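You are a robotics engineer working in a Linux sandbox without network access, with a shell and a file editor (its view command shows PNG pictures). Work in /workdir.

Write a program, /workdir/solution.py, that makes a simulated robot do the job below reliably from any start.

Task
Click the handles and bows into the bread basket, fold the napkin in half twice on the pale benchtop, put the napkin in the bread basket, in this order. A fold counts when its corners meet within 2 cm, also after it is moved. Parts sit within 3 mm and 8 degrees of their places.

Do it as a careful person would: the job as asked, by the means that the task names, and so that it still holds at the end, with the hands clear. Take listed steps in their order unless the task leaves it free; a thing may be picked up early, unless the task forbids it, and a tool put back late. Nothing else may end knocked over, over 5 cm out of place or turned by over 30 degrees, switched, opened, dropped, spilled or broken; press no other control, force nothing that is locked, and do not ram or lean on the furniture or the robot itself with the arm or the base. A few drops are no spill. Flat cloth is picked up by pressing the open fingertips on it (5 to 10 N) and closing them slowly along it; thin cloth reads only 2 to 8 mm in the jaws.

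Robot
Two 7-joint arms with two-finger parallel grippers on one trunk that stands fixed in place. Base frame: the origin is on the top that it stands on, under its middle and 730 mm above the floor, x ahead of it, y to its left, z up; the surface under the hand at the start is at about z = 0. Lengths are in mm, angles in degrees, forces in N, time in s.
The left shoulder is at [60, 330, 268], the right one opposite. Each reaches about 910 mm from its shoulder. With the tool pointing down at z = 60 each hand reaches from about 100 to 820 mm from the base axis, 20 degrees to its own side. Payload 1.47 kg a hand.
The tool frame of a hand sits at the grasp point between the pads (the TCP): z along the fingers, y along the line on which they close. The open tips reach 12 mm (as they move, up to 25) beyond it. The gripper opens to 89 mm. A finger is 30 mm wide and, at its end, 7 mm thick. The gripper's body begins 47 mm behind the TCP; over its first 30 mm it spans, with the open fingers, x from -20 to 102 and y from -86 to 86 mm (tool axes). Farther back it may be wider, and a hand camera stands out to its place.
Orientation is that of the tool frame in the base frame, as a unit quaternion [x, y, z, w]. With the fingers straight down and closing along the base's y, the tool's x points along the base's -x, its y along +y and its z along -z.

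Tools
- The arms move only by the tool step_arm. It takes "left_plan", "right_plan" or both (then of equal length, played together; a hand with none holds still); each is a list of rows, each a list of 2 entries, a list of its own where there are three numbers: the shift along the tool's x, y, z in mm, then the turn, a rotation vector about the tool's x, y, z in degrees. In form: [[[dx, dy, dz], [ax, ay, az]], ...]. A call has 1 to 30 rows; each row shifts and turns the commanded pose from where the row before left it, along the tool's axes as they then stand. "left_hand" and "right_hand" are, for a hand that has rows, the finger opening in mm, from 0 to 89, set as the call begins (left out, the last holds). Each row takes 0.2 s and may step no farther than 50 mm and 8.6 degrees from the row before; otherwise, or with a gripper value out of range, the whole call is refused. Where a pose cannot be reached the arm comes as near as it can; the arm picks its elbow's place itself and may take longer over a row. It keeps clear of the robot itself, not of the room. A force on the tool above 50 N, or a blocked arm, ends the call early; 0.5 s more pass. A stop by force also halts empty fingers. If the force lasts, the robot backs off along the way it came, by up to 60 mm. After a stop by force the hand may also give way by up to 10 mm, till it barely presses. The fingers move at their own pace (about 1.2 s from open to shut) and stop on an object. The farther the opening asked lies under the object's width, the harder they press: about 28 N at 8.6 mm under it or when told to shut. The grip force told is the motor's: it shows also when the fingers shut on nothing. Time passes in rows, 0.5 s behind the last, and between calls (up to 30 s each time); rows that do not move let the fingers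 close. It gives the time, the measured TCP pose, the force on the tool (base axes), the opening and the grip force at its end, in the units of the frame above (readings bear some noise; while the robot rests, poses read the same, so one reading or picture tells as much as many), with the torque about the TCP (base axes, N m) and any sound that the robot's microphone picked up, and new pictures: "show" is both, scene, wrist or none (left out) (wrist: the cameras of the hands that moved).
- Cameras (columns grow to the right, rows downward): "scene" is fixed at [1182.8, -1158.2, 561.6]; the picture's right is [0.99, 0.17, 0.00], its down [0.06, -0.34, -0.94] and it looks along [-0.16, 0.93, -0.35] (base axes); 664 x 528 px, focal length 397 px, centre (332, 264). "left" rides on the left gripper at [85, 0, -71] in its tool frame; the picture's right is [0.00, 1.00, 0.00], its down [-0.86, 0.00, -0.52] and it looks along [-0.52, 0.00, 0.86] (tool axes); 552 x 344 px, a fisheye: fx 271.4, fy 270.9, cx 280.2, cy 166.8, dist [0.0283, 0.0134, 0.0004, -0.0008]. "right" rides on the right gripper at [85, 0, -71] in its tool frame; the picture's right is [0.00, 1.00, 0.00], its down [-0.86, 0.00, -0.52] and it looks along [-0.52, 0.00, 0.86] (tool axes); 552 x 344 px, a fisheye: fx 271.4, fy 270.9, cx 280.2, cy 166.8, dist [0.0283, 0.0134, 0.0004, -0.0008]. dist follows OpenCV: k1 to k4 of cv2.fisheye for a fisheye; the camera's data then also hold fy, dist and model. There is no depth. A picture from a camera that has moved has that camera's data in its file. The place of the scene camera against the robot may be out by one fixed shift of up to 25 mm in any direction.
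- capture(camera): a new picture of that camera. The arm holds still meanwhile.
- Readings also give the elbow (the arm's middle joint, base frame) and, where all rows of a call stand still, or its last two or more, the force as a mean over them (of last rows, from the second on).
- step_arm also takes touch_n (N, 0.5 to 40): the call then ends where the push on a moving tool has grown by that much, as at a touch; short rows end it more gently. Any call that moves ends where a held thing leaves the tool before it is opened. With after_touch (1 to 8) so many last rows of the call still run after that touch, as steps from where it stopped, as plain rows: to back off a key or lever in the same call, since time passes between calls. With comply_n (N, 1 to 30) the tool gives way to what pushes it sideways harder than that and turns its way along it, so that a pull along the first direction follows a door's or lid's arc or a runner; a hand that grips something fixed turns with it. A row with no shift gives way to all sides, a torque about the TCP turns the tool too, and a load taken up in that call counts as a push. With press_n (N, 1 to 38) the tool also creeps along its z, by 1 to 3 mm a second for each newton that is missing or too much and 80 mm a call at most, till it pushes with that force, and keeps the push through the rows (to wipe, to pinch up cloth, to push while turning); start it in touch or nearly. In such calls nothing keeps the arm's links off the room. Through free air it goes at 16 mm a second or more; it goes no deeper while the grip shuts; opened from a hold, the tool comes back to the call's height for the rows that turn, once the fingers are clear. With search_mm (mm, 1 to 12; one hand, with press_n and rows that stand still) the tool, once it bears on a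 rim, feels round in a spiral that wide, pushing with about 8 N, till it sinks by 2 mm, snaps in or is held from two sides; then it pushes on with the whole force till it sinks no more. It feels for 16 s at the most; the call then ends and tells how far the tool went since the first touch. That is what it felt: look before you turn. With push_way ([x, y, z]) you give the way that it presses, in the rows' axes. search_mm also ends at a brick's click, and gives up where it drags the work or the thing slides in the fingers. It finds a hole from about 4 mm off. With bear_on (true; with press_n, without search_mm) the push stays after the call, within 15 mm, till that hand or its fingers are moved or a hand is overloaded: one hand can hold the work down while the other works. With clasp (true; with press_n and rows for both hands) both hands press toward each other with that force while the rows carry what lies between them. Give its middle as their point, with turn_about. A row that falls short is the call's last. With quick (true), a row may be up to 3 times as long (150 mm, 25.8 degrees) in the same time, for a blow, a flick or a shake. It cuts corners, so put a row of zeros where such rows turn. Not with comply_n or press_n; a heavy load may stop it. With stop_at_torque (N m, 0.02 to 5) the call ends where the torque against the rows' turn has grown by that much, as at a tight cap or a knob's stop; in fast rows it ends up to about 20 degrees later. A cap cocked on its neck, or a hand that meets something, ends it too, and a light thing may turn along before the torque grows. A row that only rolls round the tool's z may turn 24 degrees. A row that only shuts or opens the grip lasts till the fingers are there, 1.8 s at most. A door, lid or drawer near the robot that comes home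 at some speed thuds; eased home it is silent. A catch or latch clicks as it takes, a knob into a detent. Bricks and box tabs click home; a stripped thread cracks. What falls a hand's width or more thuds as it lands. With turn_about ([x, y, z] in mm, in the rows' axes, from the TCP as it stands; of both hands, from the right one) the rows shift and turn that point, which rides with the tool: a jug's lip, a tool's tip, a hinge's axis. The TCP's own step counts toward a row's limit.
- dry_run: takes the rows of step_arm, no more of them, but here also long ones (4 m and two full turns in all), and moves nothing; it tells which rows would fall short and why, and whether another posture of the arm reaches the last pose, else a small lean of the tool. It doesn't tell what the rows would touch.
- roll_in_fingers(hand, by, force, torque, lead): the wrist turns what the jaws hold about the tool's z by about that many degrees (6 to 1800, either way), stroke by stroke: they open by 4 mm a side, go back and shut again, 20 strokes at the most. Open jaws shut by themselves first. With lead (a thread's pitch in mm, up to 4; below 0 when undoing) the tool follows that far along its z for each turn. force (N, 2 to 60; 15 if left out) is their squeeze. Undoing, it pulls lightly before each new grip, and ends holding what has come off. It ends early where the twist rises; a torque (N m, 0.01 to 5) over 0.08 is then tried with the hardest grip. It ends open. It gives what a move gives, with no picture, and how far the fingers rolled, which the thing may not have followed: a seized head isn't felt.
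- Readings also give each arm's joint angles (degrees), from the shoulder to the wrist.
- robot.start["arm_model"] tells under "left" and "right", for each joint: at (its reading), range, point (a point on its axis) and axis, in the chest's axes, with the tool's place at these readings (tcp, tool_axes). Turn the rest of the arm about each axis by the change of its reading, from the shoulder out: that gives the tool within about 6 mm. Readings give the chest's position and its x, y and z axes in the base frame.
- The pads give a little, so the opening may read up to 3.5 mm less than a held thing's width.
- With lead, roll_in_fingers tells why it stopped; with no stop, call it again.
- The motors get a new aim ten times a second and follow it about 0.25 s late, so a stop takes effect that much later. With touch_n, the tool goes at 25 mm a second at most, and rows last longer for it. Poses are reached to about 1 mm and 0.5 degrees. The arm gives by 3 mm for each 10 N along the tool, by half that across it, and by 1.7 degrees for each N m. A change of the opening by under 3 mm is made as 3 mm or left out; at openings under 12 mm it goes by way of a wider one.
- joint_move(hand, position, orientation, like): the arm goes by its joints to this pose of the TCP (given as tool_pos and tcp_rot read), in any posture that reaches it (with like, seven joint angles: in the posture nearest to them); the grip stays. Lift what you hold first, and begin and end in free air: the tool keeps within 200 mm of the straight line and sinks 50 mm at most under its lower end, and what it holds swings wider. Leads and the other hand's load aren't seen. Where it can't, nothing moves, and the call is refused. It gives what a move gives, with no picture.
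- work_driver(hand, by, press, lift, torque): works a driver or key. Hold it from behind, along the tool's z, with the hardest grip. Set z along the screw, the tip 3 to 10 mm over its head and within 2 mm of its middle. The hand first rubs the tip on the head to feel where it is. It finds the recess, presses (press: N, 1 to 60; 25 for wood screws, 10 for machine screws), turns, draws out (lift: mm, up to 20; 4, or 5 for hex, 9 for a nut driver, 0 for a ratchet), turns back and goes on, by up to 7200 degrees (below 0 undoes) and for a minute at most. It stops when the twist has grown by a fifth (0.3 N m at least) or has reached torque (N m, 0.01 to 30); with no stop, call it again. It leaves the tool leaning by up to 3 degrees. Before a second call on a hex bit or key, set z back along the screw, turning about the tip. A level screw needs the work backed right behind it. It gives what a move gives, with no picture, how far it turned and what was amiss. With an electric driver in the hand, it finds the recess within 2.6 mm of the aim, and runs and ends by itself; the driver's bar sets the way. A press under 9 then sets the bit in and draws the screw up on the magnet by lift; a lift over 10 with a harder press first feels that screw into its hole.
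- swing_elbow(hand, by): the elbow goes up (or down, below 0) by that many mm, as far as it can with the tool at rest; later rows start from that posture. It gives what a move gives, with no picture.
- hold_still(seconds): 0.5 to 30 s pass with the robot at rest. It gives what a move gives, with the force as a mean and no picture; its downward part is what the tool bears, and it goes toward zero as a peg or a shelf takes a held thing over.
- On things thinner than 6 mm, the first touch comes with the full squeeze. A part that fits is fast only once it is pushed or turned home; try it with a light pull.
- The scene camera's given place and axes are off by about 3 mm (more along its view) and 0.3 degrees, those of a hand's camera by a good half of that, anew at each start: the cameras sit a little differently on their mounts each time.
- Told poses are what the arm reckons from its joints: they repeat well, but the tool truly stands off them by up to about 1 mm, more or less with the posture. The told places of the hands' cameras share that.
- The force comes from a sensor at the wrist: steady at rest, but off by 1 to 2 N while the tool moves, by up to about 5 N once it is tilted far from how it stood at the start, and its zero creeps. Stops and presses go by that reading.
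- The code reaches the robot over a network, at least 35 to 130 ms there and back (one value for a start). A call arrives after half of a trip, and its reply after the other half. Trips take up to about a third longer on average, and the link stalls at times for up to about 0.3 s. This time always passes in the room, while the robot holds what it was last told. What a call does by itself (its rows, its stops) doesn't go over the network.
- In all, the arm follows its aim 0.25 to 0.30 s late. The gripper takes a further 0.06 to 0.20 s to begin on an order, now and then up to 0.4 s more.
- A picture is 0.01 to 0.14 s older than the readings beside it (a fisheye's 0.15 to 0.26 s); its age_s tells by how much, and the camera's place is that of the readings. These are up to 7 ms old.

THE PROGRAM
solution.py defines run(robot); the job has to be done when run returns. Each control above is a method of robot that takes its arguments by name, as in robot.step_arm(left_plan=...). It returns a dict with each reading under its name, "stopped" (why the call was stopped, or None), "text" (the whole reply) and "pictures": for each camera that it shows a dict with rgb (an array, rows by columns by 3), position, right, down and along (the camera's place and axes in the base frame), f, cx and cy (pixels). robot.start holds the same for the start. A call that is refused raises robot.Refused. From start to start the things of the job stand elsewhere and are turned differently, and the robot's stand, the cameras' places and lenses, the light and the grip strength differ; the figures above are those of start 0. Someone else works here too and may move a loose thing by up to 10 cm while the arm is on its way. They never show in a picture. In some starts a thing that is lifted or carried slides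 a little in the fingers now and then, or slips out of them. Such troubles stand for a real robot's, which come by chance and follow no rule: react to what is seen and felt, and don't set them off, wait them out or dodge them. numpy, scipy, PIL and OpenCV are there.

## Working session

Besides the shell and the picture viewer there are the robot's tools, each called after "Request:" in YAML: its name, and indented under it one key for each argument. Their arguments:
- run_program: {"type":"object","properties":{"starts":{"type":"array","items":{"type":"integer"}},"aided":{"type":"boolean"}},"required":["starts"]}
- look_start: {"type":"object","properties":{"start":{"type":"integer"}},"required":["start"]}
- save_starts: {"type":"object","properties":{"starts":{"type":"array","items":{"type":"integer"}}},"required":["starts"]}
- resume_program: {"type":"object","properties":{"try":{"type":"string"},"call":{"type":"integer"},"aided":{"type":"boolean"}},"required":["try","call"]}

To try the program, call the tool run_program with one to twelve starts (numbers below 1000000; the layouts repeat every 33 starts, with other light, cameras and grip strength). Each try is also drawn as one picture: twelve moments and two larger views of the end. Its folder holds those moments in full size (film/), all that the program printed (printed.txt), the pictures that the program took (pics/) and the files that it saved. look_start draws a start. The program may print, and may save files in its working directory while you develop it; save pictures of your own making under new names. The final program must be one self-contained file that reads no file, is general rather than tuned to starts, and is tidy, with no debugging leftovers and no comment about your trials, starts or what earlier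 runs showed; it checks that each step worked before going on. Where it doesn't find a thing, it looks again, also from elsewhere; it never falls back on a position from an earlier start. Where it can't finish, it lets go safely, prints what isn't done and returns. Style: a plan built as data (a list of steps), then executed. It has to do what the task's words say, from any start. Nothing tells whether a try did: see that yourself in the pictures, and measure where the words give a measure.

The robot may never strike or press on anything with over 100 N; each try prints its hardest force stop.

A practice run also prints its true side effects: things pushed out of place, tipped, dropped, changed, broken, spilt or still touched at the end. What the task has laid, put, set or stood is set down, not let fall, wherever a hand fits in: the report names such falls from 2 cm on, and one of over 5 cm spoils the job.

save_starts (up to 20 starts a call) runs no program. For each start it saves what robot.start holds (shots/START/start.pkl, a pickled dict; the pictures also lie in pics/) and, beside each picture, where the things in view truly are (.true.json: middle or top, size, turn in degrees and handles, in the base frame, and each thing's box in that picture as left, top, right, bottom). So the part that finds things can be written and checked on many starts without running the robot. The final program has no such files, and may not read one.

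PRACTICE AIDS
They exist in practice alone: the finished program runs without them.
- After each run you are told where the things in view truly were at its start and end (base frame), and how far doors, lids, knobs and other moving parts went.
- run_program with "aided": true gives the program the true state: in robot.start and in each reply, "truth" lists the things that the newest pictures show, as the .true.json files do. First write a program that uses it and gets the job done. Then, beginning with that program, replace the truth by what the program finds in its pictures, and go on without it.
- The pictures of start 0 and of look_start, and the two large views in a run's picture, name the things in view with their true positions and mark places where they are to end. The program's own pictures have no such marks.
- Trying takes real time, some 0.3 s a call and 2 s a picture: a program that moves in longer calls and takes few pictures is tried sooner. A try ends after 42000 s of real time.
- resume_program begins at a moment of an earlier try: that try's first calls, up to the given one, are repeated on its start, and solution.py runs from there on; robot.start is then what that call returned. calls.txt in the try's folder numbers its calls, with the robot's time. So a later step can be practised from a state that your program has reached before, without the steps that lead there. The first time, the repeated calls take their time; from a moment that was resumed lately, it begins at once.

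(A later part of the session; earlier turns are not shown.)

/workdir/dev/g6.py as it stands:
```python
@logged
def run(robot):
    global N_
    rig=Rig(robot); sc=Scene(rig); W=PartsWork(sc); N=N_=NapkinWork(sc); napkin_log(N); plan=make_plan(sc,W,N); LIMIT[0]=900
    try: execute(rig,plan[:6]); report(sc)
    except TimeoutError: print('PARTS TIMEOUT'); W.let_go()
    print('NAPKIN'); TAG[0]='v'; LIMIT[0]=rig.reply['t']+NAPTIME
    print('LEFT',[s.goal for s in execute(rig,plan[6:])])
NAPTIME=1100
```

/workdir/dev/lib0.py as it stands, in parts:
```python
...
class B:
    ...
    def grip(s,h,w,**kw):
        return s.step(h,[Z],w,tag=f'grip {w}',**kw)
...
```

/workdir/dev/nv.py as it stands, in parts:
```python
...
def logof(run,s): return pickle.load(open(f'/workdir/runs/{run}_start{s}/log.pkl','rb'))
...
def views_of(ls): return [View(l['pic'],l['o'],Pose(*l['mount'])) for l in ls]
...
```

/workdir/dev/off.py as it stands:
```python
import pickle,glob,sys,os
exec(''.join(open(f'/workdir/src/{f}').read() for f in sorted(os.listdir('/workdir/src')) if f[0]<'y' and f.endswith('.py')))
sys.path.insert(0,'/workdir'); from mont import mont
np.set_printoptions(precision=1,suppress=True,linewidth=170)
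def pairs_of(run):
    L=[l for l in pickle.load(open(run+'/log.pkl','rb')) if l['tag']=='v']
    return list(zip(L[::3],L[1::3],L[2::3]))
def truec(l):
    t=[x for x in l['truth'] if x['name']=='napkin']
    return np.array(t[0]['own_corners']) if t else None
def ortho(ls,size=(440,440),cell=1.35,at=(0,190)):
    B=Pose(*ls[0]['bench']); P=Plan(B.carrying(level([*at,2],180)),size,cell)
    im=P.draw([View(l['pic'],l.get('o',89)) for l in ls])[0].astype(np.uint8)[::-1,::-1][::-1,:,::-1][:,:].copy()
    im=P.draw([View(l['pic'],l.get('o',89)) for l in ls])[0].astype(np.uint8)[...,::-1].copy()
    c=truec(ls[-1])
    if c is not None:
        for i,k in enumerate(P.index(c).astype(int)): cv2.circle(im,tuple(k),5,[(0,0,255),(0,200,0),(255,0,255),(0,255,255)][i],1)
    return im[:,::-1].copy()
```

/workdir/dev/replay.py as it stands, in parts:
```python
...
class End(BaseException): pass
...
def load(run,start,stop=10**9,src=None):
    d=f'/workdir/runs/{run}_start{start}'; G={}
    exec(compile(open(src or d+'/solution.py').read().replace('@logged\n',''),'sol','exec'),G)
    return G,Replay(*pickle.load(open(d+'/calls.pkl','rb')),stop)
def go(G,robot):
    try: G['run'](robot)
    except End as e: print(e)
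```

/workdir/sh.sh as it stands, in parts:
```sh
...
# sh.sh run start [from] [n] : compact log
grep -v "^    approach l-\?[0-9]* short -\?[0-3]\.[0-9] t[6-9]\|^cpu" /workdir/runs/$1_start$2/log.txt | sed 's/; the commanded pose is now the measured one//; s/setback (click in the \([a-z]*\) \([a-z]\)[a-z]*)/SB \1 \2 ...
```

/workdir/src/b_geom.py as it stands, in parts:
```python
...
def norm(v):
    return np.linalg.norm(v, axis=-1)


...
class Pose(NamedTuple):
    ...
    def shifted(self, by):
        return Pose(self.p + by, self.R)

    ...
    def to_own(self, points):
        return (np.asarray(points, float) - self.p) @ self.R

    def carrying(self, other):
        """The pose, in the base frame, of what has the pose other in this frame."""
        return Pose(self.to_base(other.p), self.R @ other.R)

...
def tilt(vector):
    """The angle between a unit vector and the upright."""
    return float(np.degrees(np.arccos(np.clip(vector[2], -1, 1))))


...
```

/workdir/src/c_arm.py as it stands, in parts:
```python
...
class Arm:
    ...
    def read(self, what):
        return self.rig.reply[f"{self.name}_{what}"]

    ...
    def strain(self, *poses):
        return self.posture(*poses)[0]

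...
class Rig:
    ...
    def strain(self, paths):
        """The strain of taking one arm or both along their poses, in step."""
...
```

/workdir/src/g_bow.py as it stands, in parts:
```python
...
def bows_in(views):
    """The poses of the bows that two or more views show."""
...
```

```bash
cd /workdir && cat > /tmp/pv.py <<'E'
import sys,pickle,cv2,numpy as np
run,s=sys.argv[1:3]; L=pickle.load(open(f'/workdir/runs/{run}_start{s}/log.pkl','rb'))
if len(sys.argv)==3:
    print([(i,round(l['t']),l['tag']) for i,l in enumerate(L) if l['tag']!='v'])
else:
    ims=[]
    for i in map(int,sys.argv[3:]):
        im=L[i]['pic']['rgb'][...,::-1].copy(); cv2.putText(im,f"{i} t{L[i]['t']:.0f}",(5,20),0,0.6,(0,0,255),2); ims.append(im)
    ims+=[np.zeros_like(ims[0])]*(-len(ims)%3)
    cv2.imwrite('/workdir/v/pv.png',np.vstack([np.hstack(ims[i:i+3]) for i in range(0,len(ims),3)]))
E
python3 /tmp/pv.py 119 129; python3 - <<'E'
import pickle,numpy as np
L=pickle.load(open('/workdir/runs/119_start129/log.pkl','rb'))
last=None
for i,l in enumerate(L[:101]):
    b=[t for t in l['truth'] if t['name']=='bread basket' and 'centre' in t]
    bw=[(np.round(t['centre']).astype(int).tolist(),t['tilt'],round(t['yaw'])) for t in l['truth'] if t['name']=='twine bow']
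    if b:
        cur=(np.round(b[0]['centre']).tolist(),round(b[0]['yaw']),bw)
        if cur!=last: print(i,round(l['t']),cur)
        last=cur
E
```

```text
[(0, 11, ''), (1, 16, ''), (2, 27, ''), (3, 37, ''), (4, 42, ''), (5, 44, ''), (6, 50, ''), (7, 57, ''), (8, 62, ''), (9, 70, ''), (10, 74, ''), (11, 79, ''), (12, 88, ''), (13, 109, 'measure'), (14, 111, 'measure'), (15, 116, 'measure'), (16, 143, 'press'), (17, 163, 'measure'), (18, 164, 'measure'), (19, 168, 'measure'), (20, 208, 'look_at_bows'), (21, 210, 'look_at_bows'), (22, 213, 'look_at_bows'), (23, 216, 'look_at_bows'), (24, 225, 'look_at_bows'), (25, 227, 'look_at_bows'), (26, 228, 'look_at_bows'), (27, 251, 'measure'), (28, 262, 'measure'), (29, 263, 'measure'), (30, 266, 'measure'), (31, 266, 'measure'), (32, 290, 'approach'), (33, 291, 'approach'), (34, 297, 'look_at_bows'), (35, 299, 'look_at_bows'), (36, 300, 'look_at_bows'), (37, 335, 'approach'), (38, 336, 'approach'), (39, 342, 'look_at_bows'), (40, 345, 'look_at_bows'), (41, 346, 'look_at_bows'), (42, 354, 'look_at_bows'), (43, 356, 'look_at_bows'), (44, 358, 'look_at_bows'), (45, 421, 'look_at_bows'), (46, 423, 'look_at_bows'), (47, 424, 'look_at_bows'), (48, 440, 'look_at_bows'), (49, 441, 'look_at_bows'), (50, 444, 'look_at_bows'), (51, 465, 'measure'), (52, 485, 'look_at_bows'), (53, 487, 'look_at_bows'), (54, 489, 'look_at_bows'), (55, 510, 'measure'), (56, 516, 'measure'), (57, 518, 'measure'), (58, 521, 'measure'), (59, 522, 'measure'), (60, 527, 'measure'), (61, 527, 'measure'), (62, 604, 'approach'), (63, 605, 'approach'), (64, 617, 'look_at_bows'), (65, 619, 'look_at_bows'), (66, 621, 'look_at_bows'), (67, 635, 'look_at_bows'), (68, 636, 'look_at_bows'), (69, 638, 'look_at_bows'), (70, 645, 'look_at_bows'), (71, 647, 'look_at_bows'),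 (72, 649, 'look_at_bows'), (73, 667, 'look_at_bows'), (74, 669, 'look_at_bows'), (75, 671, 'look_at_bows'), (76, 686, 'look_at_bows'), (77, 688, 'look_at_bows'), (78, 690, 'look_at_bows'), (79, 692, 'look_at_bows'), (80, 716, 'look_at_bows'), (81, 718, 'look_at_bows'), (82, 720, 'look_at_bows'), (83, 739, 'look_at_bows'), (84, 741, 'look_at_bows'), (85, 742, 'look_at_bows'), (86, 771, 'look_at_bows'), (87, 773, 'look_at_bows'), (88, 775, 'look_at_bows'), (89, 795, 'look_at_bows'), (90, 797, 'look_at_bows'), (91, 799, 'look_at_bows'), (92, 826, 'look_at_bows'), (93, 828, 'look_at_bows'), (94, 830, 'look_at_bows'), (95, 855, 'look_at_bows'), (96, 857, 'look_at_bows'), (97, 858, 'look_at_bows'), (98, 882, 'look_at_bows'), (99, 884, 'look_at_bows'), (100, 888, 'look_at_bows')]
1 16 ([255.0, 90.0, 23.0], 90, [([256, -505, 19], 90, 71), ([415, -560, 14], 180, 88), ([363, -435, 19], 90, -168)])
9 70 ([255.0, 90.0, 23.0], 90, [([363, -435, 19], 90, -168)])
10 74 ([255.0, 90.0, 23.0], 90, [])
11 79 ([255.0, 90.0, 23.0], 90, [([415, -560, 14], 180, 88), ([363, -435, 19], 90, -168)])
17 163 ([254.0, 88.0, 23.0], 90, [([415, -560, 14], 180, 88), ([363, -435, 19], 90, -168)])
19 168 ([254.0, 88.0, 23.0], 90, [([256, -505, 19], 90, 71), ([415, -560, 14], 180, 88), ([363, -435, 19], 90, -168)])
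28 262 ([253.0, 85.0, 23.0], 90, [([256, -505, 19], 90, 71), ([415, -560, 14], 180, 88), ([244, 88, 207], 58, -89)])
29 263 ([253.0, 85.0, 23.0], 90, [([256, -505, 19], 90, 71), ([415, -560, 14], 180, 88), ([145, 87, 208], 58, -89)])
30 266 ([253.0, 85.0, 23.0], 90, [([415, -560, 14], 180, 88), ([92, 133, 132], 58, -61)])
32 290 ([253.0, 85.0, 23.0], 90, [([256, -505, 19], 90, 71), ([415, -560, 14], 180, 88), ([136, 155, 50], 0, -101)])
34 297 ([253.0, 85.0, 23.0], 90, [([415, -560, 14], 180, 88), ([136, 155, 50], 0, -101)])
37 335 ([252.0, 85.0, 23.0], 90, [([256, -505, 19], 90, 71), ([415, -560, 14], 180, 88), ([134, 156, 50], 0, -90)])
39 342 ([252.0, 85.0, 23.0], 90, [([415, -560, 14], 180, 88), ([134, 156, 50], 0, -90)])
45 421 ([218.0, 128.0, 23.0], -155, [([205, -8, 49], 0, 52)])
56 516 ([218.0, 128.0, 23.0], -155, [([256, 77, 209], 58, 31), ([205, -8, 49], 0, 52)])
57 518 ([218.0, 128.0, 23.0], -155, [([306, -10, 210], 58, 31), ([205, -8, 49], 0, 52)])
58 521 ([218.0, 128.0, 23.0], -155, [([222, 120, 219], 58, 31), ([205, -8, 49], 0, 52)])
59 522 ([218.0, 128.0, 23.0], -155, [([272, 32, 220], 58, 31), ([205, -8, 49], 0, 52)])
60 527 ([218.0, 128.0, 23.0], -155, [([55, 99, 136], 58, -30), ([415, -560, 14], 180, 88), ([205, -8, 49], 0, 52)])
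62 604 ([214.0, 125.0, 23.0], -153, [([124, 160, 19], 180, -65), ([415, -560, 14], 180, 88), ([203, -12, 49], 0, 53)])
67 635 ([214.0, 125.0, 23.0], -153, [([124, 160, 19], 180, -65), ([203, -12, 49], 0, 53)])
74 669 ([335.0, 173.0, 23.0], -162, [([251, 221, 19], 180, -73), ([305, 39, 49], 0, 45)])
80 716 ([335.0, 173.0, 23.0], -162, [([251, 221, 19], 180, -73), ([415, -560, 14], 180, 88), ([305, 39, 49], 0, 45)])
85 742 ([335.0, 173.0, 23.0], -162, [([251, 221, 19], 180, -73), ([305, 39, 49], 0, 45)])
92 826 ([335.0, 173.0, 23.0], -162, [([251, 221, 19], 180, -73), ([415, -560, 14], 180, 88), ([305, 39, 49], 0, 45)])
94 830 ([335.0, 173.0, 23.0], -162, [([251, 221, 19], 180, -73), ([305, 39, 49], 0, 45)])
98 882 ([327.0, 169.0, 23.0], -160, [([242, 215, 19], 180, -71), ([301, 35, 49], 0, 47)])
```

```bash
cd /workdir && cat src/g_bow.py; python3 /tmp/pv.py 119 129 39 40 41 42 43 44
```

```text
# ---------------------------------------------------------------- seeing the loose parts
# A part's frame has x along it and the pegs along -z; its origin lies amid a bow's loops, or between a handle's feet.

LOOP = np.array([(5, 3.3), (10, 6.7), (15, 9), (19, 7.9), (21.2, 4), (21.7, 0)])
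LOOP = np.vstack([LOOP, LOOP[-2::-1] * [1, -1]])
TWINE = np.array([np.c_[LOOP * [side * long, wide], [z] * len(LOOP)] for side in (1, -1)
                  for long, wide, z in ((1, 1, 2.5), (1, 1, -2.5), (0.88, 0.9, 0), (0.76, 0.7, 0))])
KNOT = np.vstack([cylinder(6.2, -4, 4), cylinder(3, 5.8)])
COLLAR, PEG = cylinder(5.9, -4, -12), np.vstack([cylinder(2.8, -12, -21), cylinder(1.5, -23)])
BOW = np.vstack([TWINE.reshape(-1, 3), KNOT, COLLAR, PEG])
BOW_LENGTH = 46.7


def redness(rgb):
    """From 0 for all else to 1 for the bows' twine."""
    return ((log_ratio(rgb, 0, 1) - 0.5 * log_ratio(rgb, 1, 2) - 0.3) / 0.4).clip(0, 1) * (rgb[..., 0] > 25)


class BowSight:
    """The part of a view that shows a bow."""
    ZOOM = 2

    def __init__(self, view, p, length=BOW_LENGTH):
        self.shape = BOW * [length / BOW_LENGTH, 1, 1]      # it gives in a grip
        self.view, self.scale = view, self.ZOOM * view.focal[0] / norm(p - view.eye.p)      # pixels to a mm
        self.size = int(80 * self.scale)
        self.corner = view.pixels(p) - self.size / 2 / self.ZOOM
        at = np.dstack(np.meshgrid(*[np.arange(self.size) / self.ZOOM] * 2)) + self.corner
        red, warmth, self.free = (cv2.remap(image.astype(np.float32), at.astype(np.float32), None, cv2.INTER_LINEAR)
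                                  for image in (redness(view.rgb), view.tones[..., 0], view.free))
        wood = ((warmth - np.median(warmth[red >= 0.9 * red.max()]) - 0.14) / 0.16).clip(0, 1)
        self.twine, self.wood = (2 * red - 1) * self.free, (wood - blur(wood, 5 * self.scale) - red - 0.1) * self.free

    def match(self, pose):
        """The area, in square mm, over which a bow drawn at a pose agrees with the picture, less that where it doesn't."""
        at = (16 * self.ZOOM * (self.view.pixels(pose.to_base(self.shape)) - self.corner)).astype(np.int32)
        twine, knot, collar, peg = np.split(at, np.cumsum([TWINE.size // 3, len(KNOT), len(COLLAR)]))
        drawn = np.zeros((self.size, self.size), np.uint8)
        behind = pose.to_own(self.view.eye.p)[2] > 0
        for layer in (2, 1) if behind else (1, 2):
            for part in (collar, peg) if layer == 2 else (knot,):
                cv2.fillConvexPoly(drawn, cv2.convexHull(part), layer, shift=4)
            if layer == 1:
                cv2.polylines(drawn, twine.reshape(len(TWINE), -1, 2), False, 1, round(3.2 * self.scale) - 1, shift=4)
        return (self.twine[drawn == 1].sum() + self.wood[drawn == 2].sum()) / self.scale ** 2


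def fit_bow(sights, guess, shifts, turns, rounds, trust=1):
    """The pose that suits the sights best, and how well, given a guess and the likely size of three shifts and of its own turns."""
    def pose(x):
        return turned(guess, x[3:] * turns).shifted(x[:3] @ shifts)

    best = optimize.minimize(lambda x: trust * x @ x / 2 - np.mean([sight.match(pose(x)) for sight in sights]), np.zeros(6),
                             method="Nelder-Mead", options=dict(initial_simplex=np.eye(7, 6), maxfev=rounds))
    return pose(best.x), -best.fun


def settled(part, *tilts):
    """The pose made exact, where it is close to one of the tilts at which the part stands or lies on a flat top."""
    for rest, side in itertools.product(tilts, (1, -1)):
        R = turn([0, 0, heading(part.R[:, 0])]) @ turn([side * rest, 0, 0])
        if norm(turn_of(R.T @ part.R)) < 7:
            return Pose(part.p, R)
    return part


def bow_at(views, p):
    """The pose of the bow that lies at a point, and how well it suits the views."""
    sights = [BowSight(view, p) for view in views if view.sample(p[None, None], view.free).all()]
    tries = [Pose(p, turn([0, 0, yaw]) @ turn([0, pitch, 0]) @ turn([roll, 0, 0])) for yaw in range(0, 180, 15)
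             for pitch in (-30, 0, 30) for roll in range(0, 360, 45)]
    tries.sort(key=lambda pose: -sum(sight.match(pose) for sight in sights))
    fits = [fit_bow(sights, pose, 2 * np.eye(3), (15, 10, 8), 80) for pose in tries[:6]]
    for _ in range(2):
        best = max(fits, key=lambda fit: fit[1])[0]
        fits = [fit_bow(sights, turned(best, [over, 0, 0]), np.eye(3), (6, 4, 3), 150) for over in (0, 180)]
    return max(fits, key=lambda fit: fit[1])


def bows_in(views):
    """The poses of the bows that two or more views show."""
    spots = []
    for view in views:
        red = (redness(view.rgb) > 0.5) & (view.free > 0)
        labels, count = ndimage.label(cv2.dilate(red.astype(np.uint8), np.ones((3, 3)), iterations=int(1500 / view.eye.p[2])))
        for label in range(1, count + 1):
            points = view.on_level(np.argwhere(red & (labels == label))[:, ::-1], 15)
            distance = norm(points.mean(0) - view.eye.p)
            if distance < 700 and len(points) * (distance / view.focal[0]) ** 2 > 150:
                parts = min(3, 1 + int(np.ptp(points, axis=0).max() / 65))      # bows that touch in the picture
                middles = cluster.vq.kmeans(points, parts, seed=0)[0]
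                spots += [(view.eye.p, middle) for middle in middles]
    found, tried = [], []
    for (eye, p), (other_eye, other_p) in itertools.combinations(spots, 2):
        if norm(eye - other_eye) > 30 and apart(p, other_p) < 45:
            p, miss = meeting(np.array([eye, other_eye]), [p, other_p])
            if miss < 5 and -10 < p[2] < 80 and all(norm(p - known) > 12 for known in tried):
                tried.append(p)
                pose, match = bow_at(views, p)
                if match > 230 and all(norm(pose.p - bow.p) > 10 for bow in found):
                    found.append(settled(pose, 0, 66, 90, 180))
    return found


def arch_edges():
    """The edges of a handle that lies with its top toward y."""
    rope = [((40, 34.5, 0) * way(angle) + (0, -8, 7), unit((34.5, 40, 0) * way(angle)), 5.3) for angle in range(3, 180, 6)]
    feet = [((x, y, 7), way(0), radius) for x in (-40, 40) for y, radius in ((-10, 7), (-14, 7), (-18, 7), (-26, 3.5), (-30, 3.5))]
    ends = [((x, -33, 7), way(90), 0) for x in (-41, -39, 39, 41)]
    return np.array([(*p + side * radius * normal, *-side * normal, 1, -0.5 * (radius == 5.3))
                     for p, normal, radius in rope + feet + ends for side in ((1, -1) if radius else (-1,))])


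ARCH_EDGES = arch_edges()
ARCH = np.array([(x, y, z) for x in (-47, 47) for y, z in ((-7, 0), (7, 0), (0, -11), (-5, 54), (5, 54))])
HANDLE_REST = 93      # the tilt at which a handle lies


def lies_flat(handle):
    return handle.p[2] < 10 and abs(tilt(handle.R[:, 2]) - HANDLE_REST) < 0.1


def handle_at(views, flat):
    """The pose of a handle that lies near a level pose, maybe aslant, and how well it suits the views."""
    def fit(x):
        for step in (4, 2):
            best = optimize.minimize(lambda x: -agreement(views, ARCH_EDGES, turned(flat, x[3:]).shifted(x[:3]), step), x,
                                     method="Nelder-Mead", options=dict(initial_simplex=x + 2 * step * np.eye(7, 6), maxfev=400))
            x = best.x
        return turned(flat, x[3:]).shifted(x[:3]), -best.fun

    pose, score = max((fit(np.array([0, 0, z, 0, 0, 0])) for z in (0, 12, 24)), key=lambda found: found[1])
    handle = settled(pose.carrying(Pose(np.array([0, -22, 7]), turn([-90, 0, 0]))), HANDLE_REST)
    sunk = max(0, -handle.to_base(ARCH)[:, 2].min())
    return handle.lifted_to(7.5) if lies_flat(handle) else handle.shifted(sunk * UP), score
```

View /workdir/v/pv.png

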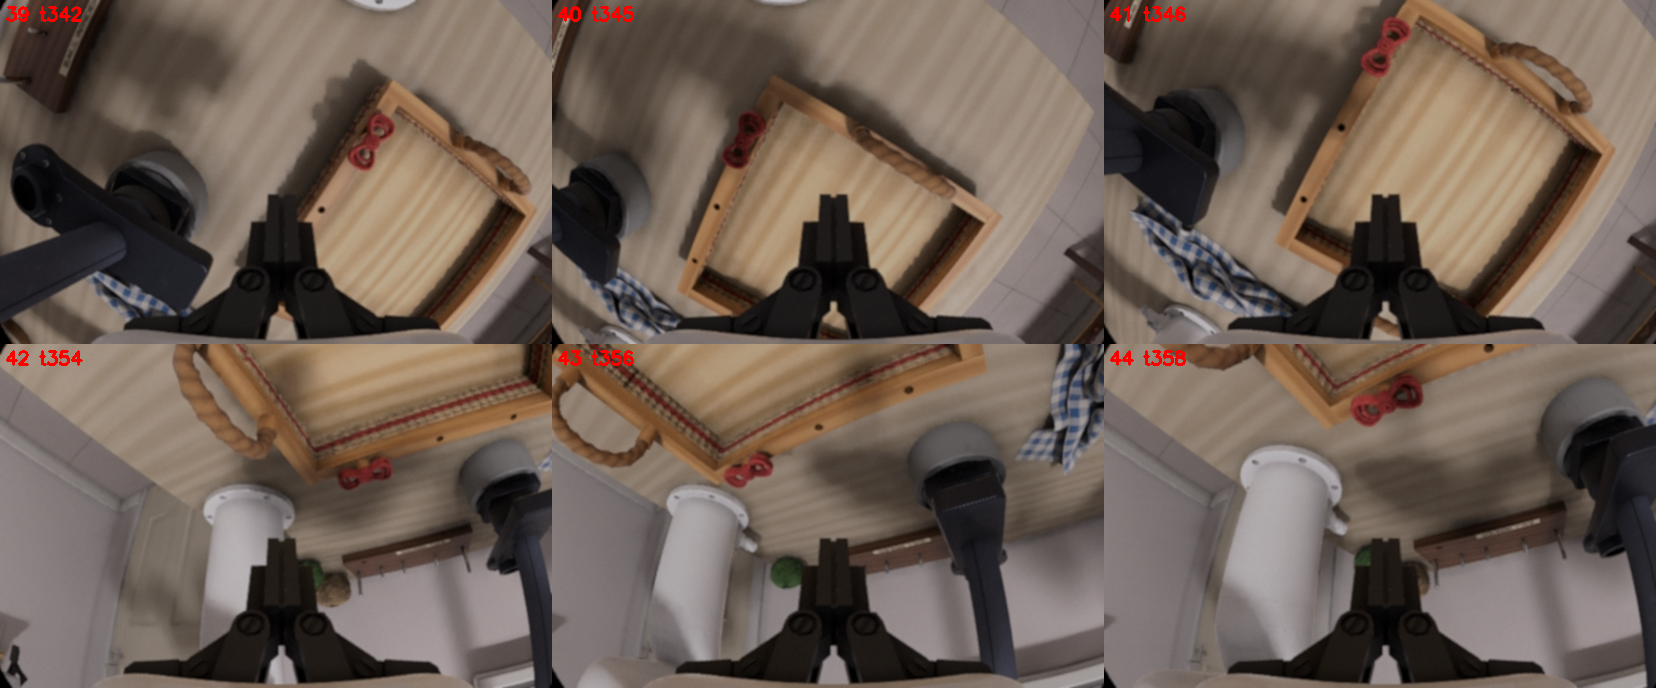

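```bash
cd /workdir && sed '/^NAPKIN/,$d' runs/119_start112/log.txt > /tmp/a.txt; sed 's/; the commanded pose is now the measured one//; s/setback (click in the \([a-z]*\) \([a-z]\)[a-z]*)/SB \1 \2/; s/done: click in the/DONE/' /tmp/a.txt | uniq -c | sed 's/^ *1 //' | cut -c1-170; echo =========; sed '/^NAPKIN/,$d' runs/119_start125/log.txt | sed 's/; the commanded pose is now the measured one//; s/setback (click in the \([a-z]*\) \([a-z]\)[a-z]*)/SB \1 \2/; s/done: click in the/DONE/' | uniq -c | sed 's/^ *1 //' | cut -c1-170
```

```text
done: find the things on the bench
  102 take top r l40 hold [-1,13] o 9.2  firm
    approach l40 short 7.6 t0
   dabs 135 3 [-0.4,0.4,7.7] [2.1,-0.3,7.9] [-2.0,-0.4,1.1] o 10.8 basket [0.9,-0.2]y0.2
   pressed 25 139 True dz -3.7
DONE left handle
  165 take top r l0 hold [0,12] o 8.8  firm
SB right h: the handle has slipped
    approach l0 short -46.9 t0
   laid []
      3 SB right h: the fallen handle is nowhere to be seen
PARTS TIMEOUT
=========
done: find the things on the bench
  95 take top r l40 hold [0,13] o 8.7  firm
   !! joint_move 107.1 stopped (right hand): the held thing left the tool
   sw the right arm was held up: stopped (right hand): the held thing left the tool [65.0, 2.0, 10.0, 113.0, -0.0, 65.0, 62.0]
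SB left h: the handle has slipped
    approach l0 short -55.1 t40
   laid []
  154 take top r l40 hold [-1,13] o 8.7  firm
    approach l40 short 7.5 t0
   dabs 319 50 [-0.4,0.0,7.0] [0.7,0.4,7.4] [0.9,3.5,7.1] [-1.5,4.5,7.3] [0.3,-4.9,7.3] o 8.7 basket [1.5,-0.1]y-0.1
SB left h: the left handle does not go into its holes
    approach l0 short -6.0 t40
   laid [-320,360]
   fallen 230 t93(93) d[1.1,-0.4,0.6] y0 at[645,-490,7]
SB left h: the fingers missed the handle
   fallen 230 t93(93) d[-0.4,1.6,1.9] y1 at[198,178,12]
  436 take foot r l-3 hold [0,2] o 12.1 t93(93) d[-0.4,1.6,1.9] y1 at[198,178,12] 
    approach l-3 short -3.3 t94
   laid [-440,360]
   fallen 230 t93(93) d[0.1,-0.8,0.6] y1 at[626,-509,7]
    approach l-43 short 8.3 
SB left h: the fingers met something on their way to the handle
   fallen 230 t93(93) d[0.8,-0.5,0.6] y-0 at[626,-509,7]
  539 take foot r l-43 hold [-11,3] o 11.2 t93(93) d[0.8,-0.5,0.6] y-0 at[626,-509,7] firm
    approach l-43 short 2.3 t93
   laid [-440,360]
   fallen 230 t93(93) d[-0.1,-0.3,0.6] y1 at[613,-510,7]
  599 take foot r l-7 hold [0,3] o 12.1 t93(93) d[-0.1,-0.3,0.6] y1 at[613,-510,7] 
    approach l-7 short -1.6 t93
   laid [-440,360]
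   fallen 230 t93(93) d[0.1,-0.3,0.6] y1 at[625,-510,7]
    approach l13 short 3.1 
  656 take foot r l13 hold [0,-2] o 10.8 t93(93) d[0.1,-0.3,0.6] y1 at[625,-510,7] 
    approach l13 short 13.8 t93
   laid [-440,360]
   fallen 230 t93(93) d[0.3,-0.4,0.6] y1 at[624,-502,7]
  713 take foot r l17 hold [11,2] o 11.5 t93(93) d[0.3,-0.4,0.6] y1 at[624,-502,7] 
    approach l17 short -1.8 t93
   laid [-440,360]
SB left h: no grip is found for the left handle
   fallen 230 t93(93) d[0.8,-0.1,0.6] y0 at[625,-512,7]
  769 take foot r l-27 hold [-12,3] o 11.2 t93(93) d[0.8,-0.1,0.6] y0 at[625,-512,7] 
    approach l-27 short -1.9 t93
   laid [-440,360]
   fallen 230 t93(93) d[0.1,-0.6,0.6] y0 at[622,-512,7]
  822 take foot r l-23 hold [-11,3] o 11.5 t93(93) d[0.1,-0.6,0.6] y0 at[622,-512,7] 
    approach l-23 short 2.0 t93
   laid [-440,360]
   fallen 230 t93(93) d[0.7,-0.7,0.6] y-0 at[623,-513,7]
    approach l33 short 7.0 
SB left h: the fingers met something on their way to the handle
   fallen 230 t93(93) d[0.5,-0.6,0.6] y-0 at[586,-445,7]
PARTS TIMEOUT
```

```bash
cd /workdir && python3 - <<'E'
import pickle,numpy as np
for s in (112,125):
  L=pickle.load(open(f'/workdir/runs/119_start{s}/log.pkl','rb'))
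  last=None; print(s)
  for i,l in enumerate(L):
    if l['t']>900: break
    hs=[(np.round(t['centre']).astype(int).tolist(),t['tilt'],round(t['yaw'])) for t in l['truth'] if t['name']=='rope handle']
    if i==3: print([(t['name'],t.get('centre'),t.get('yaw')) for t in l['truth'] if 'board' in t['name'] or 'basket' in t['name']], l['bench'])
    key=str(sorted(hs))
    if key!=last and i<60 and len(hs)==2: print(i,round(l['t']),hs); last=key
E
```

```text
112
0 12 [([762, -318, 44], 0, 160), ([714, -302, 44], 0, 160)]
[('bread basket', None, 135.0), ('handle board', [658.0, -282.0, 11.0], 160.0)] (array([562.94570954,  33.59201199,   0.        ]), array([[-0.70631479, -0.70789789,  0.        ],
       [ 0.70789789, -0.70631479,  0.        ],
       [ 0.        ,  0.        ,  1.        ]]))
13 107 [([762, -318, 44], 0, 160), ([194, 104, 214], 58, -90)]
14 108 [([762, -318, 44], 0, 160), ([93, 104, 214], 57, -90)]
15 112 [([762, -318, 44], 0, 160), ([108, 169, 143], 27, -164)]
16 150 [([762, -318, 44], 0, 160), ([103, 183, 68], 0, 135)]
17 173 [([150, 102, 237], 28, 90), ([103, 183, 68], 0, 135)]
18 175 [([50, 102, 238], 29, 90), ([103, 183, 68], 0, 135)]
19 180 [([194, 37, 163], 29, 75), ([103, 183, 68], 0, 135)]
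20 208 [([544, -449, 33], 0, -104), ([103, 183, 68], 0, 135)]
125
0 12 [([748, -373, 44], 0, 137), ([711, -339, 44], 0, 137)]
[('bread basket', None, 135.0), ('handle board', [667.0, -299.0, 11.0], 137.0)] (array([558.61042396,  35.84683068,   0.        ]), array([[-0.70240802, -0.71177453,  0.        ],
       [ 0.71177453, -0.70240802,  0.        ],
       [ 0.        ,  0.        ,  1.        ]]))
13 101 [([748, -373, 44], 0, 137), ([183, 109, 217], 55, 60)]
14 103 [([748, -373, 44], 0, 137), ([269, 59, 216], 55, 60)]
15 112 [([748, -373, 44], 0, 137), ([198, 177, 12], 93, -9)]
17 160 [([192, 102, 218], 60, -90), ([198, 177, 12], 93, -9)]
18 161 [([93, 102, 219], 60, -90), ([198, 177, 12], 93, -9)]
19 165 [([110, 166, 149], 32, -165), ([198, 177, 12], 93, -9)]
20 349 [([645, -490, 7], 93, 144), ([198, 178, 12], 93, -9)]
27 392 [([588, -443, 7], 93, 136), ([198, 178, 12], 93, -9)]
35 459 [([587, -442, 7], 93, 133), ([626, -509, 7], 93, 58)]
42 498 [([587, -444, 7], 93, 132), ([626, -509, 7], 93, 58)]
50 561 [([586, -443, 7], 93, 130), ([613, -510, 7], 93, 90)]
57 617 [([585, -440, 7], 93, 127), ([625, -510, 7], 93, 56)]
```

```bash
cd /workdir && cat dev/replay.py; cat dev/mockparts.py; cat dev/ed.py; python3 - <<'E'
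exec(open('/workdir/dev/off.py').read())
import pickle
for s,idx in ((125,(13,14,17,18,19)),(112,(13,14,15,17,18,19)),(129,(13,14,15,17,18,19))):
  L=pickle.load(open(f'/workdir/runs/119_start{s}/log.pkl','rb'))
  for i in idx:
    l=L[i]; T=Pose(*l['tool'])
    h=min([t for t in l['truth'] if t['name']=='rope handle'],key=lambda t:norm(t['centre']-T.p))
    print(s,i,round(l['t']),T.to_own(h['centre']).round(1),l['o'],'tilt',h['tilt'],'yaw',h['yaw'],'tool lean',round(tilt(-T.R[:,2])))
E
```

```text
# usage: G,robot=load(run,start[,current]); then patch G[...] and call go(G,robot)
import pickle,os,sys,tempfile,io,contextlib
class End(BaseException): pass
class Replay:
    class Refused(Exception): pass
    def __init__(s,start,calls,stop=10**9): s.start,s.calls,s.i,s.stop=start,calls,0,stop
    def __getattr__(s,name):
        def f(**a):
            if s.i>=min(len(s.calls),s.stop): raise End('end')
            n,b,r=s.calls[s.i]
            if n!=name: raise End(f'diverged at {s.i}: {name} for {n}')
            s.i+=1
            if isinstance(r,str): raise s.Refused(r)
            return r
        return f
def load(run,start,stop=10**9,src=None):
    d=f'/workdir/runs/{run}_start{start}'; G={}
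    exec(compile(open(src or d+'/solution.py').read().replace('@logged\n',''),'sol','exec'),G)
    return G,Replay(*pickle.load(open(d+'/calls.pkl','rb')),stop)
def go(G,robot):
    try: G['run'](robot)
    except End as e: print(e)
exec(open('/workdir/dev/mock.py').read())
import sys
TB=pickle.load(open('/workdir/dev/truebows.pkl','rb'))
for n in map(int,sys.argv[1:]):
    m,rig,ts=mock(n); sc=Scene(rig); sc.board,sc.basket=ts.board,ts.basket; c=rig.bench.to_own(ts.napkin_at); sc.heap=Box(rig.bench.carrying(level([c[0],c[1],0],0)),(60,150,40)); sc.mark()
    world=[Pose(*b) for b in TB[n]]; W=PartsWork(sc)
    locate=lambda views,edges,*a:(ts.board if edges is BOARD_EDGES else ts.basket,0.7)
    bows_in=lambda views:list(world)
    W.measure=lambda:None; dark_spot=lambda v,p:(p,0.4)
    fallen=[lying(HANDLE,rig.bench.to_base([np.random.uniform(-550,150),np.random.uniform(260,380),0]),np.random.uniform(0,360),93).lifted_to(7.5)]; sc.racked=sc.racked[:1]; sc.find_racked=lambda **k:sc.find_board(**k)
    while min(b.distance(fallen[0].p) for b in rig.boxes)<65: fallen[0]=lying(HANDLE,rig.bench.to_base([np.random.uniform(-550,150),np.random.uniform(60,380),0]),np.random.uniform(0,360),93).lifted_to(7.5)
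    sc.find_fallen_handle=lambda *a:fallen[0]
    def take(parts,seat):
        p=min([W.plan(q,seat) for q in parts],key=lambda o:o[0]); m.grip=p[1].width if p[1] else 0
        part=PartsWork.take(W,parts,seat); print(' ',seat.kind.name[0],W.arm.name[0],'t%.0f l%.0f'%(tilt(part.R[:,2]),tilt(-W.arm.pose.R[:,2])*np.sign(-W.arm.pose.R[2,0])),int(W.firm),end=';'); world[:]=[b for b in world if b is not part]; return part
    def release():
        b=W.arm.pose.carrying(W.held)
        if b.p[2]<40 and W.kind is HANDLE: print('layh',rig.bench.to_own(b.p).round(),end=';'); fallen[0]=lying(HANDLE,b.p,heading(b.R[:,0]),np.sign(b.R[2,1])*93).lifted_to(7.5)
        elif b.p[2]<40: print('lay t%.0f z%.0f'%(tilt(b.R[:,2]),b.p[2]),rig.bench.to_own(b.p)[:2].round(),end=';'); world.append(lying(TWINE_BOW,b.p,heading(np.cross(UP,b.R[:,2]))+180 if 0 else heading(b.R[:,0]),np.sign(b.R[2,1])*(180 if tilt(b.R[:,2])>110 else 90 if tilt(b.R[:,2])>80 else 66)))
        elif W.kind is HANDLE: rig.snapped=True
        else: world.append(sc.basket.carrying(SEATS[len(sc.filled)].place))
        PartsWork.release(W)
    def press(arm,*p):
        PartsWork.press(W,arm,*p)
        if len(p)>1: rig.snapped=True; world.pop()
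    def approach(arm,pose,back,beyond=0,**k):
        try: PartsWork.approach(W,arm,pose,back,**k)
        except Setback:
            print('AP',arm.name,rig.bench.to_own(pose.p).round(),round(tilt(-pose.R[:,2])),W.strain(arm,pose),arm.strain(arm.above(pose.shifted(20*back),pose),pose.shifted(20*back),pose)); raise
        return 0
    W.feel_in=lambda pose,seat:(approach(W.arm,pose,UP),setattr(rig,'snapped',W.kind is HANDLE)); W.approach=approach; W.press=press; W.take=take; W.release=release; t0=time.time()
    import io; o=io.StringIO()
    with contextlib.redirect_stdout(o): left=execute(rig,make_plan(W.scene,W,NapkinWork(W.scene))[1:6])
    print(' '.join(x.split('done:')[0] for x in o.getvalue().split('\n')),end=''); print(n,'left',len(left),'t %.0f'%m.s['t'],'calls',m.calls,'cpu %.0f'%(time.time()-t0))
def edit(f,*pairs):
    s=open(f).read()
    for a,b in pairs:
        assert a in s,a
        s=s.replace(a,b)
    open(f,'w').write(s)
125 13 101 [19.3 -0.  27. ] 8.7 tilt 55 yaw 60.0 tool lean 18
125 14 103 [19.5 -0.  26.8] 8.7 tilt 55 yaw 60.0 tool lean 18
125 17 160 [16.8 -0.2 24. ] 8.7 tilt 60 yaw -90.0 tool lean 18
125 18 161 [17.2 -0.4 24.1] 8.7 tilt 60 yaw -90.0 tool lean 18
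125 19 165 [18.1  0.1 22.7] 8.7 tilt 32 yaw -165.0 tool lean 12
112 13 107 [17.3 -0.3 29.3] 9.2 tilt 58 yaw -90.0 tool lean 18
112 14 108 [17.9 -0.5 29.5] 9.2 tilt 57 yaw -90.0 tool lean 18
112 15 112 [17.8 -0.5 29.9] 9.2 tilt 27 yaw -164.0 tool lean 12
112 17 173 [-17.4  -0.3  -6.6] 0.0 tilt 28 yaw 90.0 tool lean 18
112 18 175 [-16.8   0.3  -7. ] 0.0 tilt 29 yaw 90.0 tool lean 18
112 19 180 [-17.2   0.9  -6.5] 0.0 tilt 29 yaw 75.0 tool lean 18
129 13 109 [-0.8 -0.2 38.7] 8.8 tilt 18 yaw 30.0 tool lean 18
129 14 111 [-0.4 -0.1 38.4] 8.8 tilt 18 yaw 30.0 tool lean 18
129 15 116 [-0.4  0.7 38.4] 8.8 tilt 18 yaw 30.0 tool lean 18
129 17 163 [-0.2  0.  38.3] 8.8 tilt 18 yaw 30.0 tool lean 18
129 18 164 [-0.5 -0.1 38.2] 8.8 tilt 18 yaw 30.0 tool lean 18
129 19 168 [-0.4  0.3 37.6] 8.8 tilt 18 yaw 61.0 tool lean 18
```

```bash
cd /workdir && python3 - <<'E'
import pickle,glob,numpy as np,re
rows=[]
for f in sorted(glob.glob('runs/*/out.pkl')):
    run=int(f.split('/')[1][:3])
    if run<85: continue
    try: O=pickle.load(open(f,'rb'))
    except Exception: continue
    for name,Z in O.get('dabs',[]):
        if 'handle' in name and len(Z): rows.append((f.split('/')[1],len(Z),np.round(Z[-1],1).tolist(),np.round(Z[0][2],1)))
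print(len(rows),np.percentile([r[1] for r in rows],[50,75,90,95]))
for r in rows:
    if r[1]>7: print(r)
O=pickle.load(open('runs/119_start125/out.pkl','rb'))
print(np.round(O['dabs'][0][1],1).tolist())
E
```

```text
Traceback (most recent call last):
  File "<stdin>", line 8, in <module>
AttributeError: 'list' object has no attribute 'get'
```

```bash
cd /workdir && python3 - <<'E'
import pickle,glob,numpy as np,re
rows=[]
for f in sorted(glob.glob('runs/*/out.pkl')):
    run=int(f.split('/')[1][:3])
    if run<85: continue
    try: O=pickle.load(open(f,'rb')); D=O.get('dabs',[])
    except Exception: continue
    for name,Z in D:
        if 'handle' in name and len(Z): rows.append((f.split('/')[1],len(Z),np.round(Z[-1],1).tolist(),float(np.round(Z[0][2],1))))
print(len(rows),np.percentile([r[1] for r in rows],[50,75,90,95]))
for r in rows:
    if r[1]>9: print(r)
O=pickle.load(open('runs/119_start125/out.pkl','rb'))
print(str(np.round(O['dabs'][0][1],1).tolist()).replace(' ',''))
E
```

```text
106 [ 3.   8.  14.5 31.5]
('104_start103', 50, [-0.4, 0.4, 10.1], 14.3)
('104_start103', 50, [3.0, -1.3, 25.6], 28.3)
('104_start142', 11, [0.0, -0.9, 6.9], 12.9)
('104_start149', 14, [0.4, -3.0, 4.5], 11.1)
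('105_start103', 24, [1.2, 0.8, 4.9], 9.4)
('105_start152', 13, [1.7, 2.8, 5.9], 13.6)
('106_start166', 10, [-0.3, -2.1, 2.2], 8.9)
('106_start185', 13, [-0.3, 3.0, 0.5], 7.9)
('106_start194', 33, [0.1, -5.1, 1.5], 8.4)
('106_start194', 15, [3.7, 2.1, 1.2], 8.5)
('107_start166', 38, [-3.0, 2.9, 3.0], 9.9)
('107_start166', 15, [-1.6, 2.1, 3.8], 11.4)
('107_start166', 23, [1.0, -1.8, -1.6], 8.4)
('107_start185', 27, [-0.8, -2.7, 0.4], 8.6)
('107_start194', 10, [-0.2, -1.8, 1.7], 8.8)
('107_start194', 10, [-1.0, -1.4, 1.9], 8.6)
('107_start197', 12, [0.2, -1.4, 1.7], 8.9)
('107_start197', 33, [2.4, 4.6, 2.2], 10.3)
('107_start197', 11, [-0.9, 1.8, 1.5], 8.8)
('119_start119', 10, [0.2, -1.7, 1.4], 8.7)
('119_start125', 50, [0.3, -4.9, 7.3], 7.0)
('119_start132', 10, [1.1, 1.3, 1.2], 7.2)
[[-0.4,0.0,7.0],[0.7,0.4,7.4],[-1.8,0.0,7.0],[-1.4,1.3,7.1],[-0.4,-1.7,7.1],[0.9,-1.4,7.1],[-1.5,-1.2,7.1],[2.1,0.2,7.1],[-2.8,1.0,7.4],[-2.9,-1.3,6.9],[0.6,2.0,7.1],[1.8,-1.9,7.1],[-3.5,-0.1,7.4],[3.3,-0.6,6.9],[3.1,0.7,7.2],[4.1,-1.6,7.3],[1.5,1.8,7.0],[-1.8,-3.0,6.9],[0.2,-3.0,7.3],[-0.5,3.1,7.2],[4.4,-0.3,7.1],[3.8,2.5,7.2],[-4.9,-1.3,7.3],[-4.0,-2.9,7.2],[-5.0,0.9,6.8],[-1.7,2.6,7.0],[-3.7,2.1,7.1],[2.4,3.2,7.4],[5.0,1.6,7.2],[3.3,-3.5,7.1],[-6.7,0.1,7.2],[6.2,0.0,7.0],[6.5,-2.1,6.9],[-6.3,2.7,7.2],[-0.5,1.1,7.3],[5.7,-3.7,7.0],[6.7,-0.6,7.2],[-2.3,3.3,6.9],[1.9,-3.6,6.9],[6.2,2.0,7.6],[-1.6,-5.0,7.1],[-3.0,-3.3,7.4],[-3.7,3.4,6.9],[-5.6,4.5,7.2],[-3.3,3.9,7.3],[-6.1,-1.8,7.3],[-5.1,3.3,6.8],[0.9,3.5,7.1],[-1.5,4.5,7.3],[0.3,-4.9,7.3]]
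```

```bash
cd /workdir && ./mk.sh dev/dbg.py dev/plog.py dev/plog2.py dev/ts.py dev/nlog.py dev/g6.py; cat dev/off.py; sed 's/sc.racked=sc.racked\[:1\];/sc.racked=[];/; s/\[1:6\]/[1:2]/' dev/mockparts.py > /tmp/mp2.py; timeout 550 python3 /tmp/mp2.py 26 0 4 14 17 18 20
```

```text
UNDEFINED N_ check 2575
UNDEFINED N_ check 2575
checked
DUPLICATE BENCH_EDGES
DUPLICATE LOOP
SHADOWED Rig /workdir/dev/dbg.py
SHADOWED Rig /workdir/dev/plog.py
SHADOWED PartsWork /workdir/dev/plog2.py
SHADOWED PartsWork /workdir/dev/plog2.py
SHADOWED Rig /workdir/dev/plog2.py
SHADOWED Rig /workdir/dev/plog2.py
SHADOWED Rig /workdir/dev/plog2.py
import pickle,glob,sys,os
exec(''.join(open(f'/workdir/src/{f}').read() for f in sorted(os.listdir('/workdir/src')) if f[0]<'y' and f.endswith('.py')))
sys.path.insert(0,'/workdir'); from mont import mont
np.set_printoptions(precision=1,suppress=True,linewidth=170)
def pairs_of(run):
    L=[l for l in pickle.load(open(run+'/log.pkl','rb')) if l['tag']=='v']
    return list(zip(L[::3],L[1::3],L[2::3]))
def truec(l):
    t=[x for x in l['truth'] if x['name']=='napkin']
    return np.array(t[0]['own_corners']) if t else None
def ortho(ls,size=(440,440),cell=1.35,at=(0,190)):
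    B=Pose(*ls[0]['bench']); P=Plan(B.carrying(level([*at,2],180)),size,cell)
    im=P.draw([View(l['pic'],l.get('o',89)) for l in ls])[0].astype(np.uint8)[::-1,::-1][::-1,:,::-1][:,:].copy()
    im=P.draw([View(l['pic'],l.get('o',89)) for l in ls])[0].astype(np.uint8)[...,::-1].copy()
    c=truec(ls[-1])
    if c is not None:
        for i,k in enumerate(P.index(c).astype(int)): cv2.circle(im,tuple(k),5,[(0,0,255),(0,200,0),(255,0,255),(0,255,255)][i],1)
    return im[:,::-1].copy()
  h r t93 l-43 1; 26 left 0 t 42 calls 24 cpu 2
  h r t93 l-53 1; 0 left 0 t 42 calls 24 cpu 2
  h l t93 l-43 1; 4 left 0 t 44 calls 25 cpu 1
  h r t93 l-43 1; 14 left 0 t 42 calls 24 cpu 1
  h l t93 l-43 1; 17 left 0 t 42 calls 24 cpu 1
  h r t93 l27 0;layh [-40. 120.   9.];  h l t93 l-53 1; 18 left 0 t 72 calls 41 cpu 4
  h r t93 l27 0;layh [-520.  200.    9.];  h r t93 l-43 1; 20 left 0 t 70 calls 40 cpu 4
```

```bash
cd /workdir && mkdir -p /tmp/rp && cd /tmp/rp && cat > /tmp/r1.py <<'E'
exec(open('/workdir/dev/replay.py').read())
import numpy as np
G,R=load(119,125)
PW=G['PartsWork']; sp=PW.seat_pose
def seat_pose(W,seat):
    r=sp(W,seat)
    if W.rig.reply['t']>530:
        t=W.scene.basket.carrying(seat.place).shifted(2*G['UP'])
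        print('SEAT',W.firm,r is not None,'filled',[s.name for s in W.scene.filled])
        for tt in G['both_ways'](t):
            c,p=G['put_pose'](W.grip,W.held,tt,W.rig.boxes)
            print('   cost',c,'lean',G['tilt'](-p.R[:,2]),'room',[G['room'](p,o,W.rig.boxes) for o in (W.grip.opening,W.grip.width)],'strain',W.strain(W.arm,p),W.arm.strain(p))
    if W.rig.reply['t']>650: raise End('x')
    return r
PW.seat_pose=seat_pose
go(G,R)
E
timeout 550 python3 /tmp/r1.py 2>&1 | tail -25 | cut -c1-200
```

```text
   laid [-440,360]
   fallen 230 t93(93) d[0.1,-0.8,0.6] y1 at[626,-509,7]
    approach l-43 short 8.3 
setback (click in the left handle): the fingers met something on their way to the handle
   fallen 230 t93(93) d[0.8,-0.5,0.6] y-0 at[626,-509,7]
  539 take foot r l-43 hold [-11,3] o 11.2 t93(93) d[0.8,-0.5,0.6] y-0 at[626,-509,7] firm
SEAT True False filled []
   cost inf lean 50.13928857193911 room [np.float64(1.1435934405319195), np.float64(0.8809199611497043)] strain inf inf
   cost inf lean 50.13928857193911 room [np.float64(1.1435934405319195), np.float64(0.8809199611497043)] strain 0.7315664307471029 0.7303268071441966
    approach l-43 short 2.3 t93
   laid [-440,360]
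   fallen 230 t93(93) d[-0.1,-0.3,0.6] y1 at[613,-510,7]
  599 take foot r l-7 hold [0,3] o 12.1 t93(93) d[-0.1,-0.3,0.6] y1 at[613,-510,7] 
SEAT False False filled []
   cost inf lean 99.89201441704412 room [np.float64(26.62138117274658), np.float64(26.67942937851154)] strain inf inf
   cost inf lean 99.89201441704412 room [np.float64(6.1000000000000085), np.float64(6.1000000000000085)] strain inf inf
    approach l-7 short -1.6 t93
   laid [-440,360]
   fallen 230 t93(93) d[0.1,-0.3,0.6] y1 at[625,-510,7]
    approach l13 short 3.1 
  656 take foot r l13 hold [0,-2] o 10.8 t93(93) d[0.1,-0.3,0.6] y1 at[625,-510,7] 
SEAT False False filled []
   cost inf lean 80.16056846039561 room [np.float64(-0.885648917397404), np.float64(-0.9244034639136345)] strain inf inf
   cost inf lean 80.16056846039561 room [np.float64(-0.885648917397404), np.float64(-0.9244034639136345)] strain inf inf
x
```

```bash
cd /workdir && python3 - <<'E'
exec(open('/workdir/dev/nv.py').read())
L=logof(119,129)
ba=bow_at
def bow_at(v,p):
    r=ba(v,p); print('   ',p.round(),r[0].p.round(),round(tilt(r[0].R[:,2])),round(r[1])); return r
for a in (34,39,42):
    print(a); bows_in(views_of(L[a:a+3]))
E
grep -h "see \[" runs/119_*/log.txt | grep -o "t[0-9]*(0) " | sort | uniq -c | sort -k2 | tr '\n' ' '; grep -h "^END" runs/119_*/log.txt | cut -c1-220
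```

```text
34
    [136. 155.  58.] [136. 155.  59.] 13 591
    [366. 164.  15.] [368. 165.  12.] 53 -111
    [373. 111.   7.] [375. 109.   7.] 135 -129
    [374. 162.   4.] [375. 163.   4.] 52 -103
39
    [134. 156.  58.] [134. 155.  59.] 16 590
    [379. 107.  -0.] [381. 108.  -2.] 50 -114
    [372. 100.   9.] [375. 106.   7.] 136 -112
    [369. 164.  10.] [368. 169.  11.] 53 -103
    [379. 163.  -2.] [379. 167.  -3.] 51 -99
42
    [120. 184.  24.] [123. 167.  44.] 71 365
    [147. 140.  70.] [134. 155.  59.] 2 457
     29 t0(0)        2 t10(0)        1 t101(0)        1 t11(0)        1 t12(0)        1 t13(0)        1 t14(0)        1 t16(0)        3 t7(0)        1 t71(0)        2 t8(0)        3 t9(0)  END 617 basket [314,226] 0 ['[-118,-1,68]y0t0', '[117,0,68]y0t0', '[0,117,49]y0t0', '[-71,117,49]y-1t0', '[69,117,49]y-2t0']
END 706 basket [312,221] 0 ['[-118,-1,68]y0t0', '[117,0,68]y0t0', '[-71,117,49]y1t0', '[-1,117,49]y1t0', '[69,117,49]y0t0']
END 557 basket [302,223] 0 ['[-117,0,68]y0t0', '[118,1,68]y0t0', '[0,118,49]y1t0', '[70,118,49]y2t0', '[-70,117,49]y1t0']
END 753 basket [310,220] 0 ['[-118,-1,68]y0t0', '[117,0,68]y0t0', '[-1,117,49]y0t0', '[69,117,49]y-10t0', '[-71,117,49]y0t0']
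END 740 basket [313,225] 0 ['[-118,0,68]y0t0', '[117,-1,68]y0t0', '[70,117,49]y-2t0', '[0,117,49]y-1t0', '[-70,117,49]y0t0']
END 882 basket [310,218] 0 ['[-117,1,68]y0t0', '[118,0,68]y0t0', '[-70,118,49]y1t0', '[70,118,49]y1t0', '[0,118,49]y0t0']
END 728 basket [312,226] 0 ['[-117,0,68]y0t0', '[118,-1,68]y0t0', '[0,117,49]y0t0', '[71,117,49]y0t0', '[-69,117,49]y-2t0']
END 649 basket [311,224] 0 ['[-117,0,68]y0t0', '[117,1,68]y0t0', '[-1,118,49]y1t0', '[-71,117,49]y1t0', '[70,118,49]y0t0']
END 803 basket [311,221] 0 ['[-118,0,68]y0t0', '[117,0,68]y0t0', '[-1,117,49]y0t0', '[-71,117,49]y1t0', '[69,118,49]y1t0']
```

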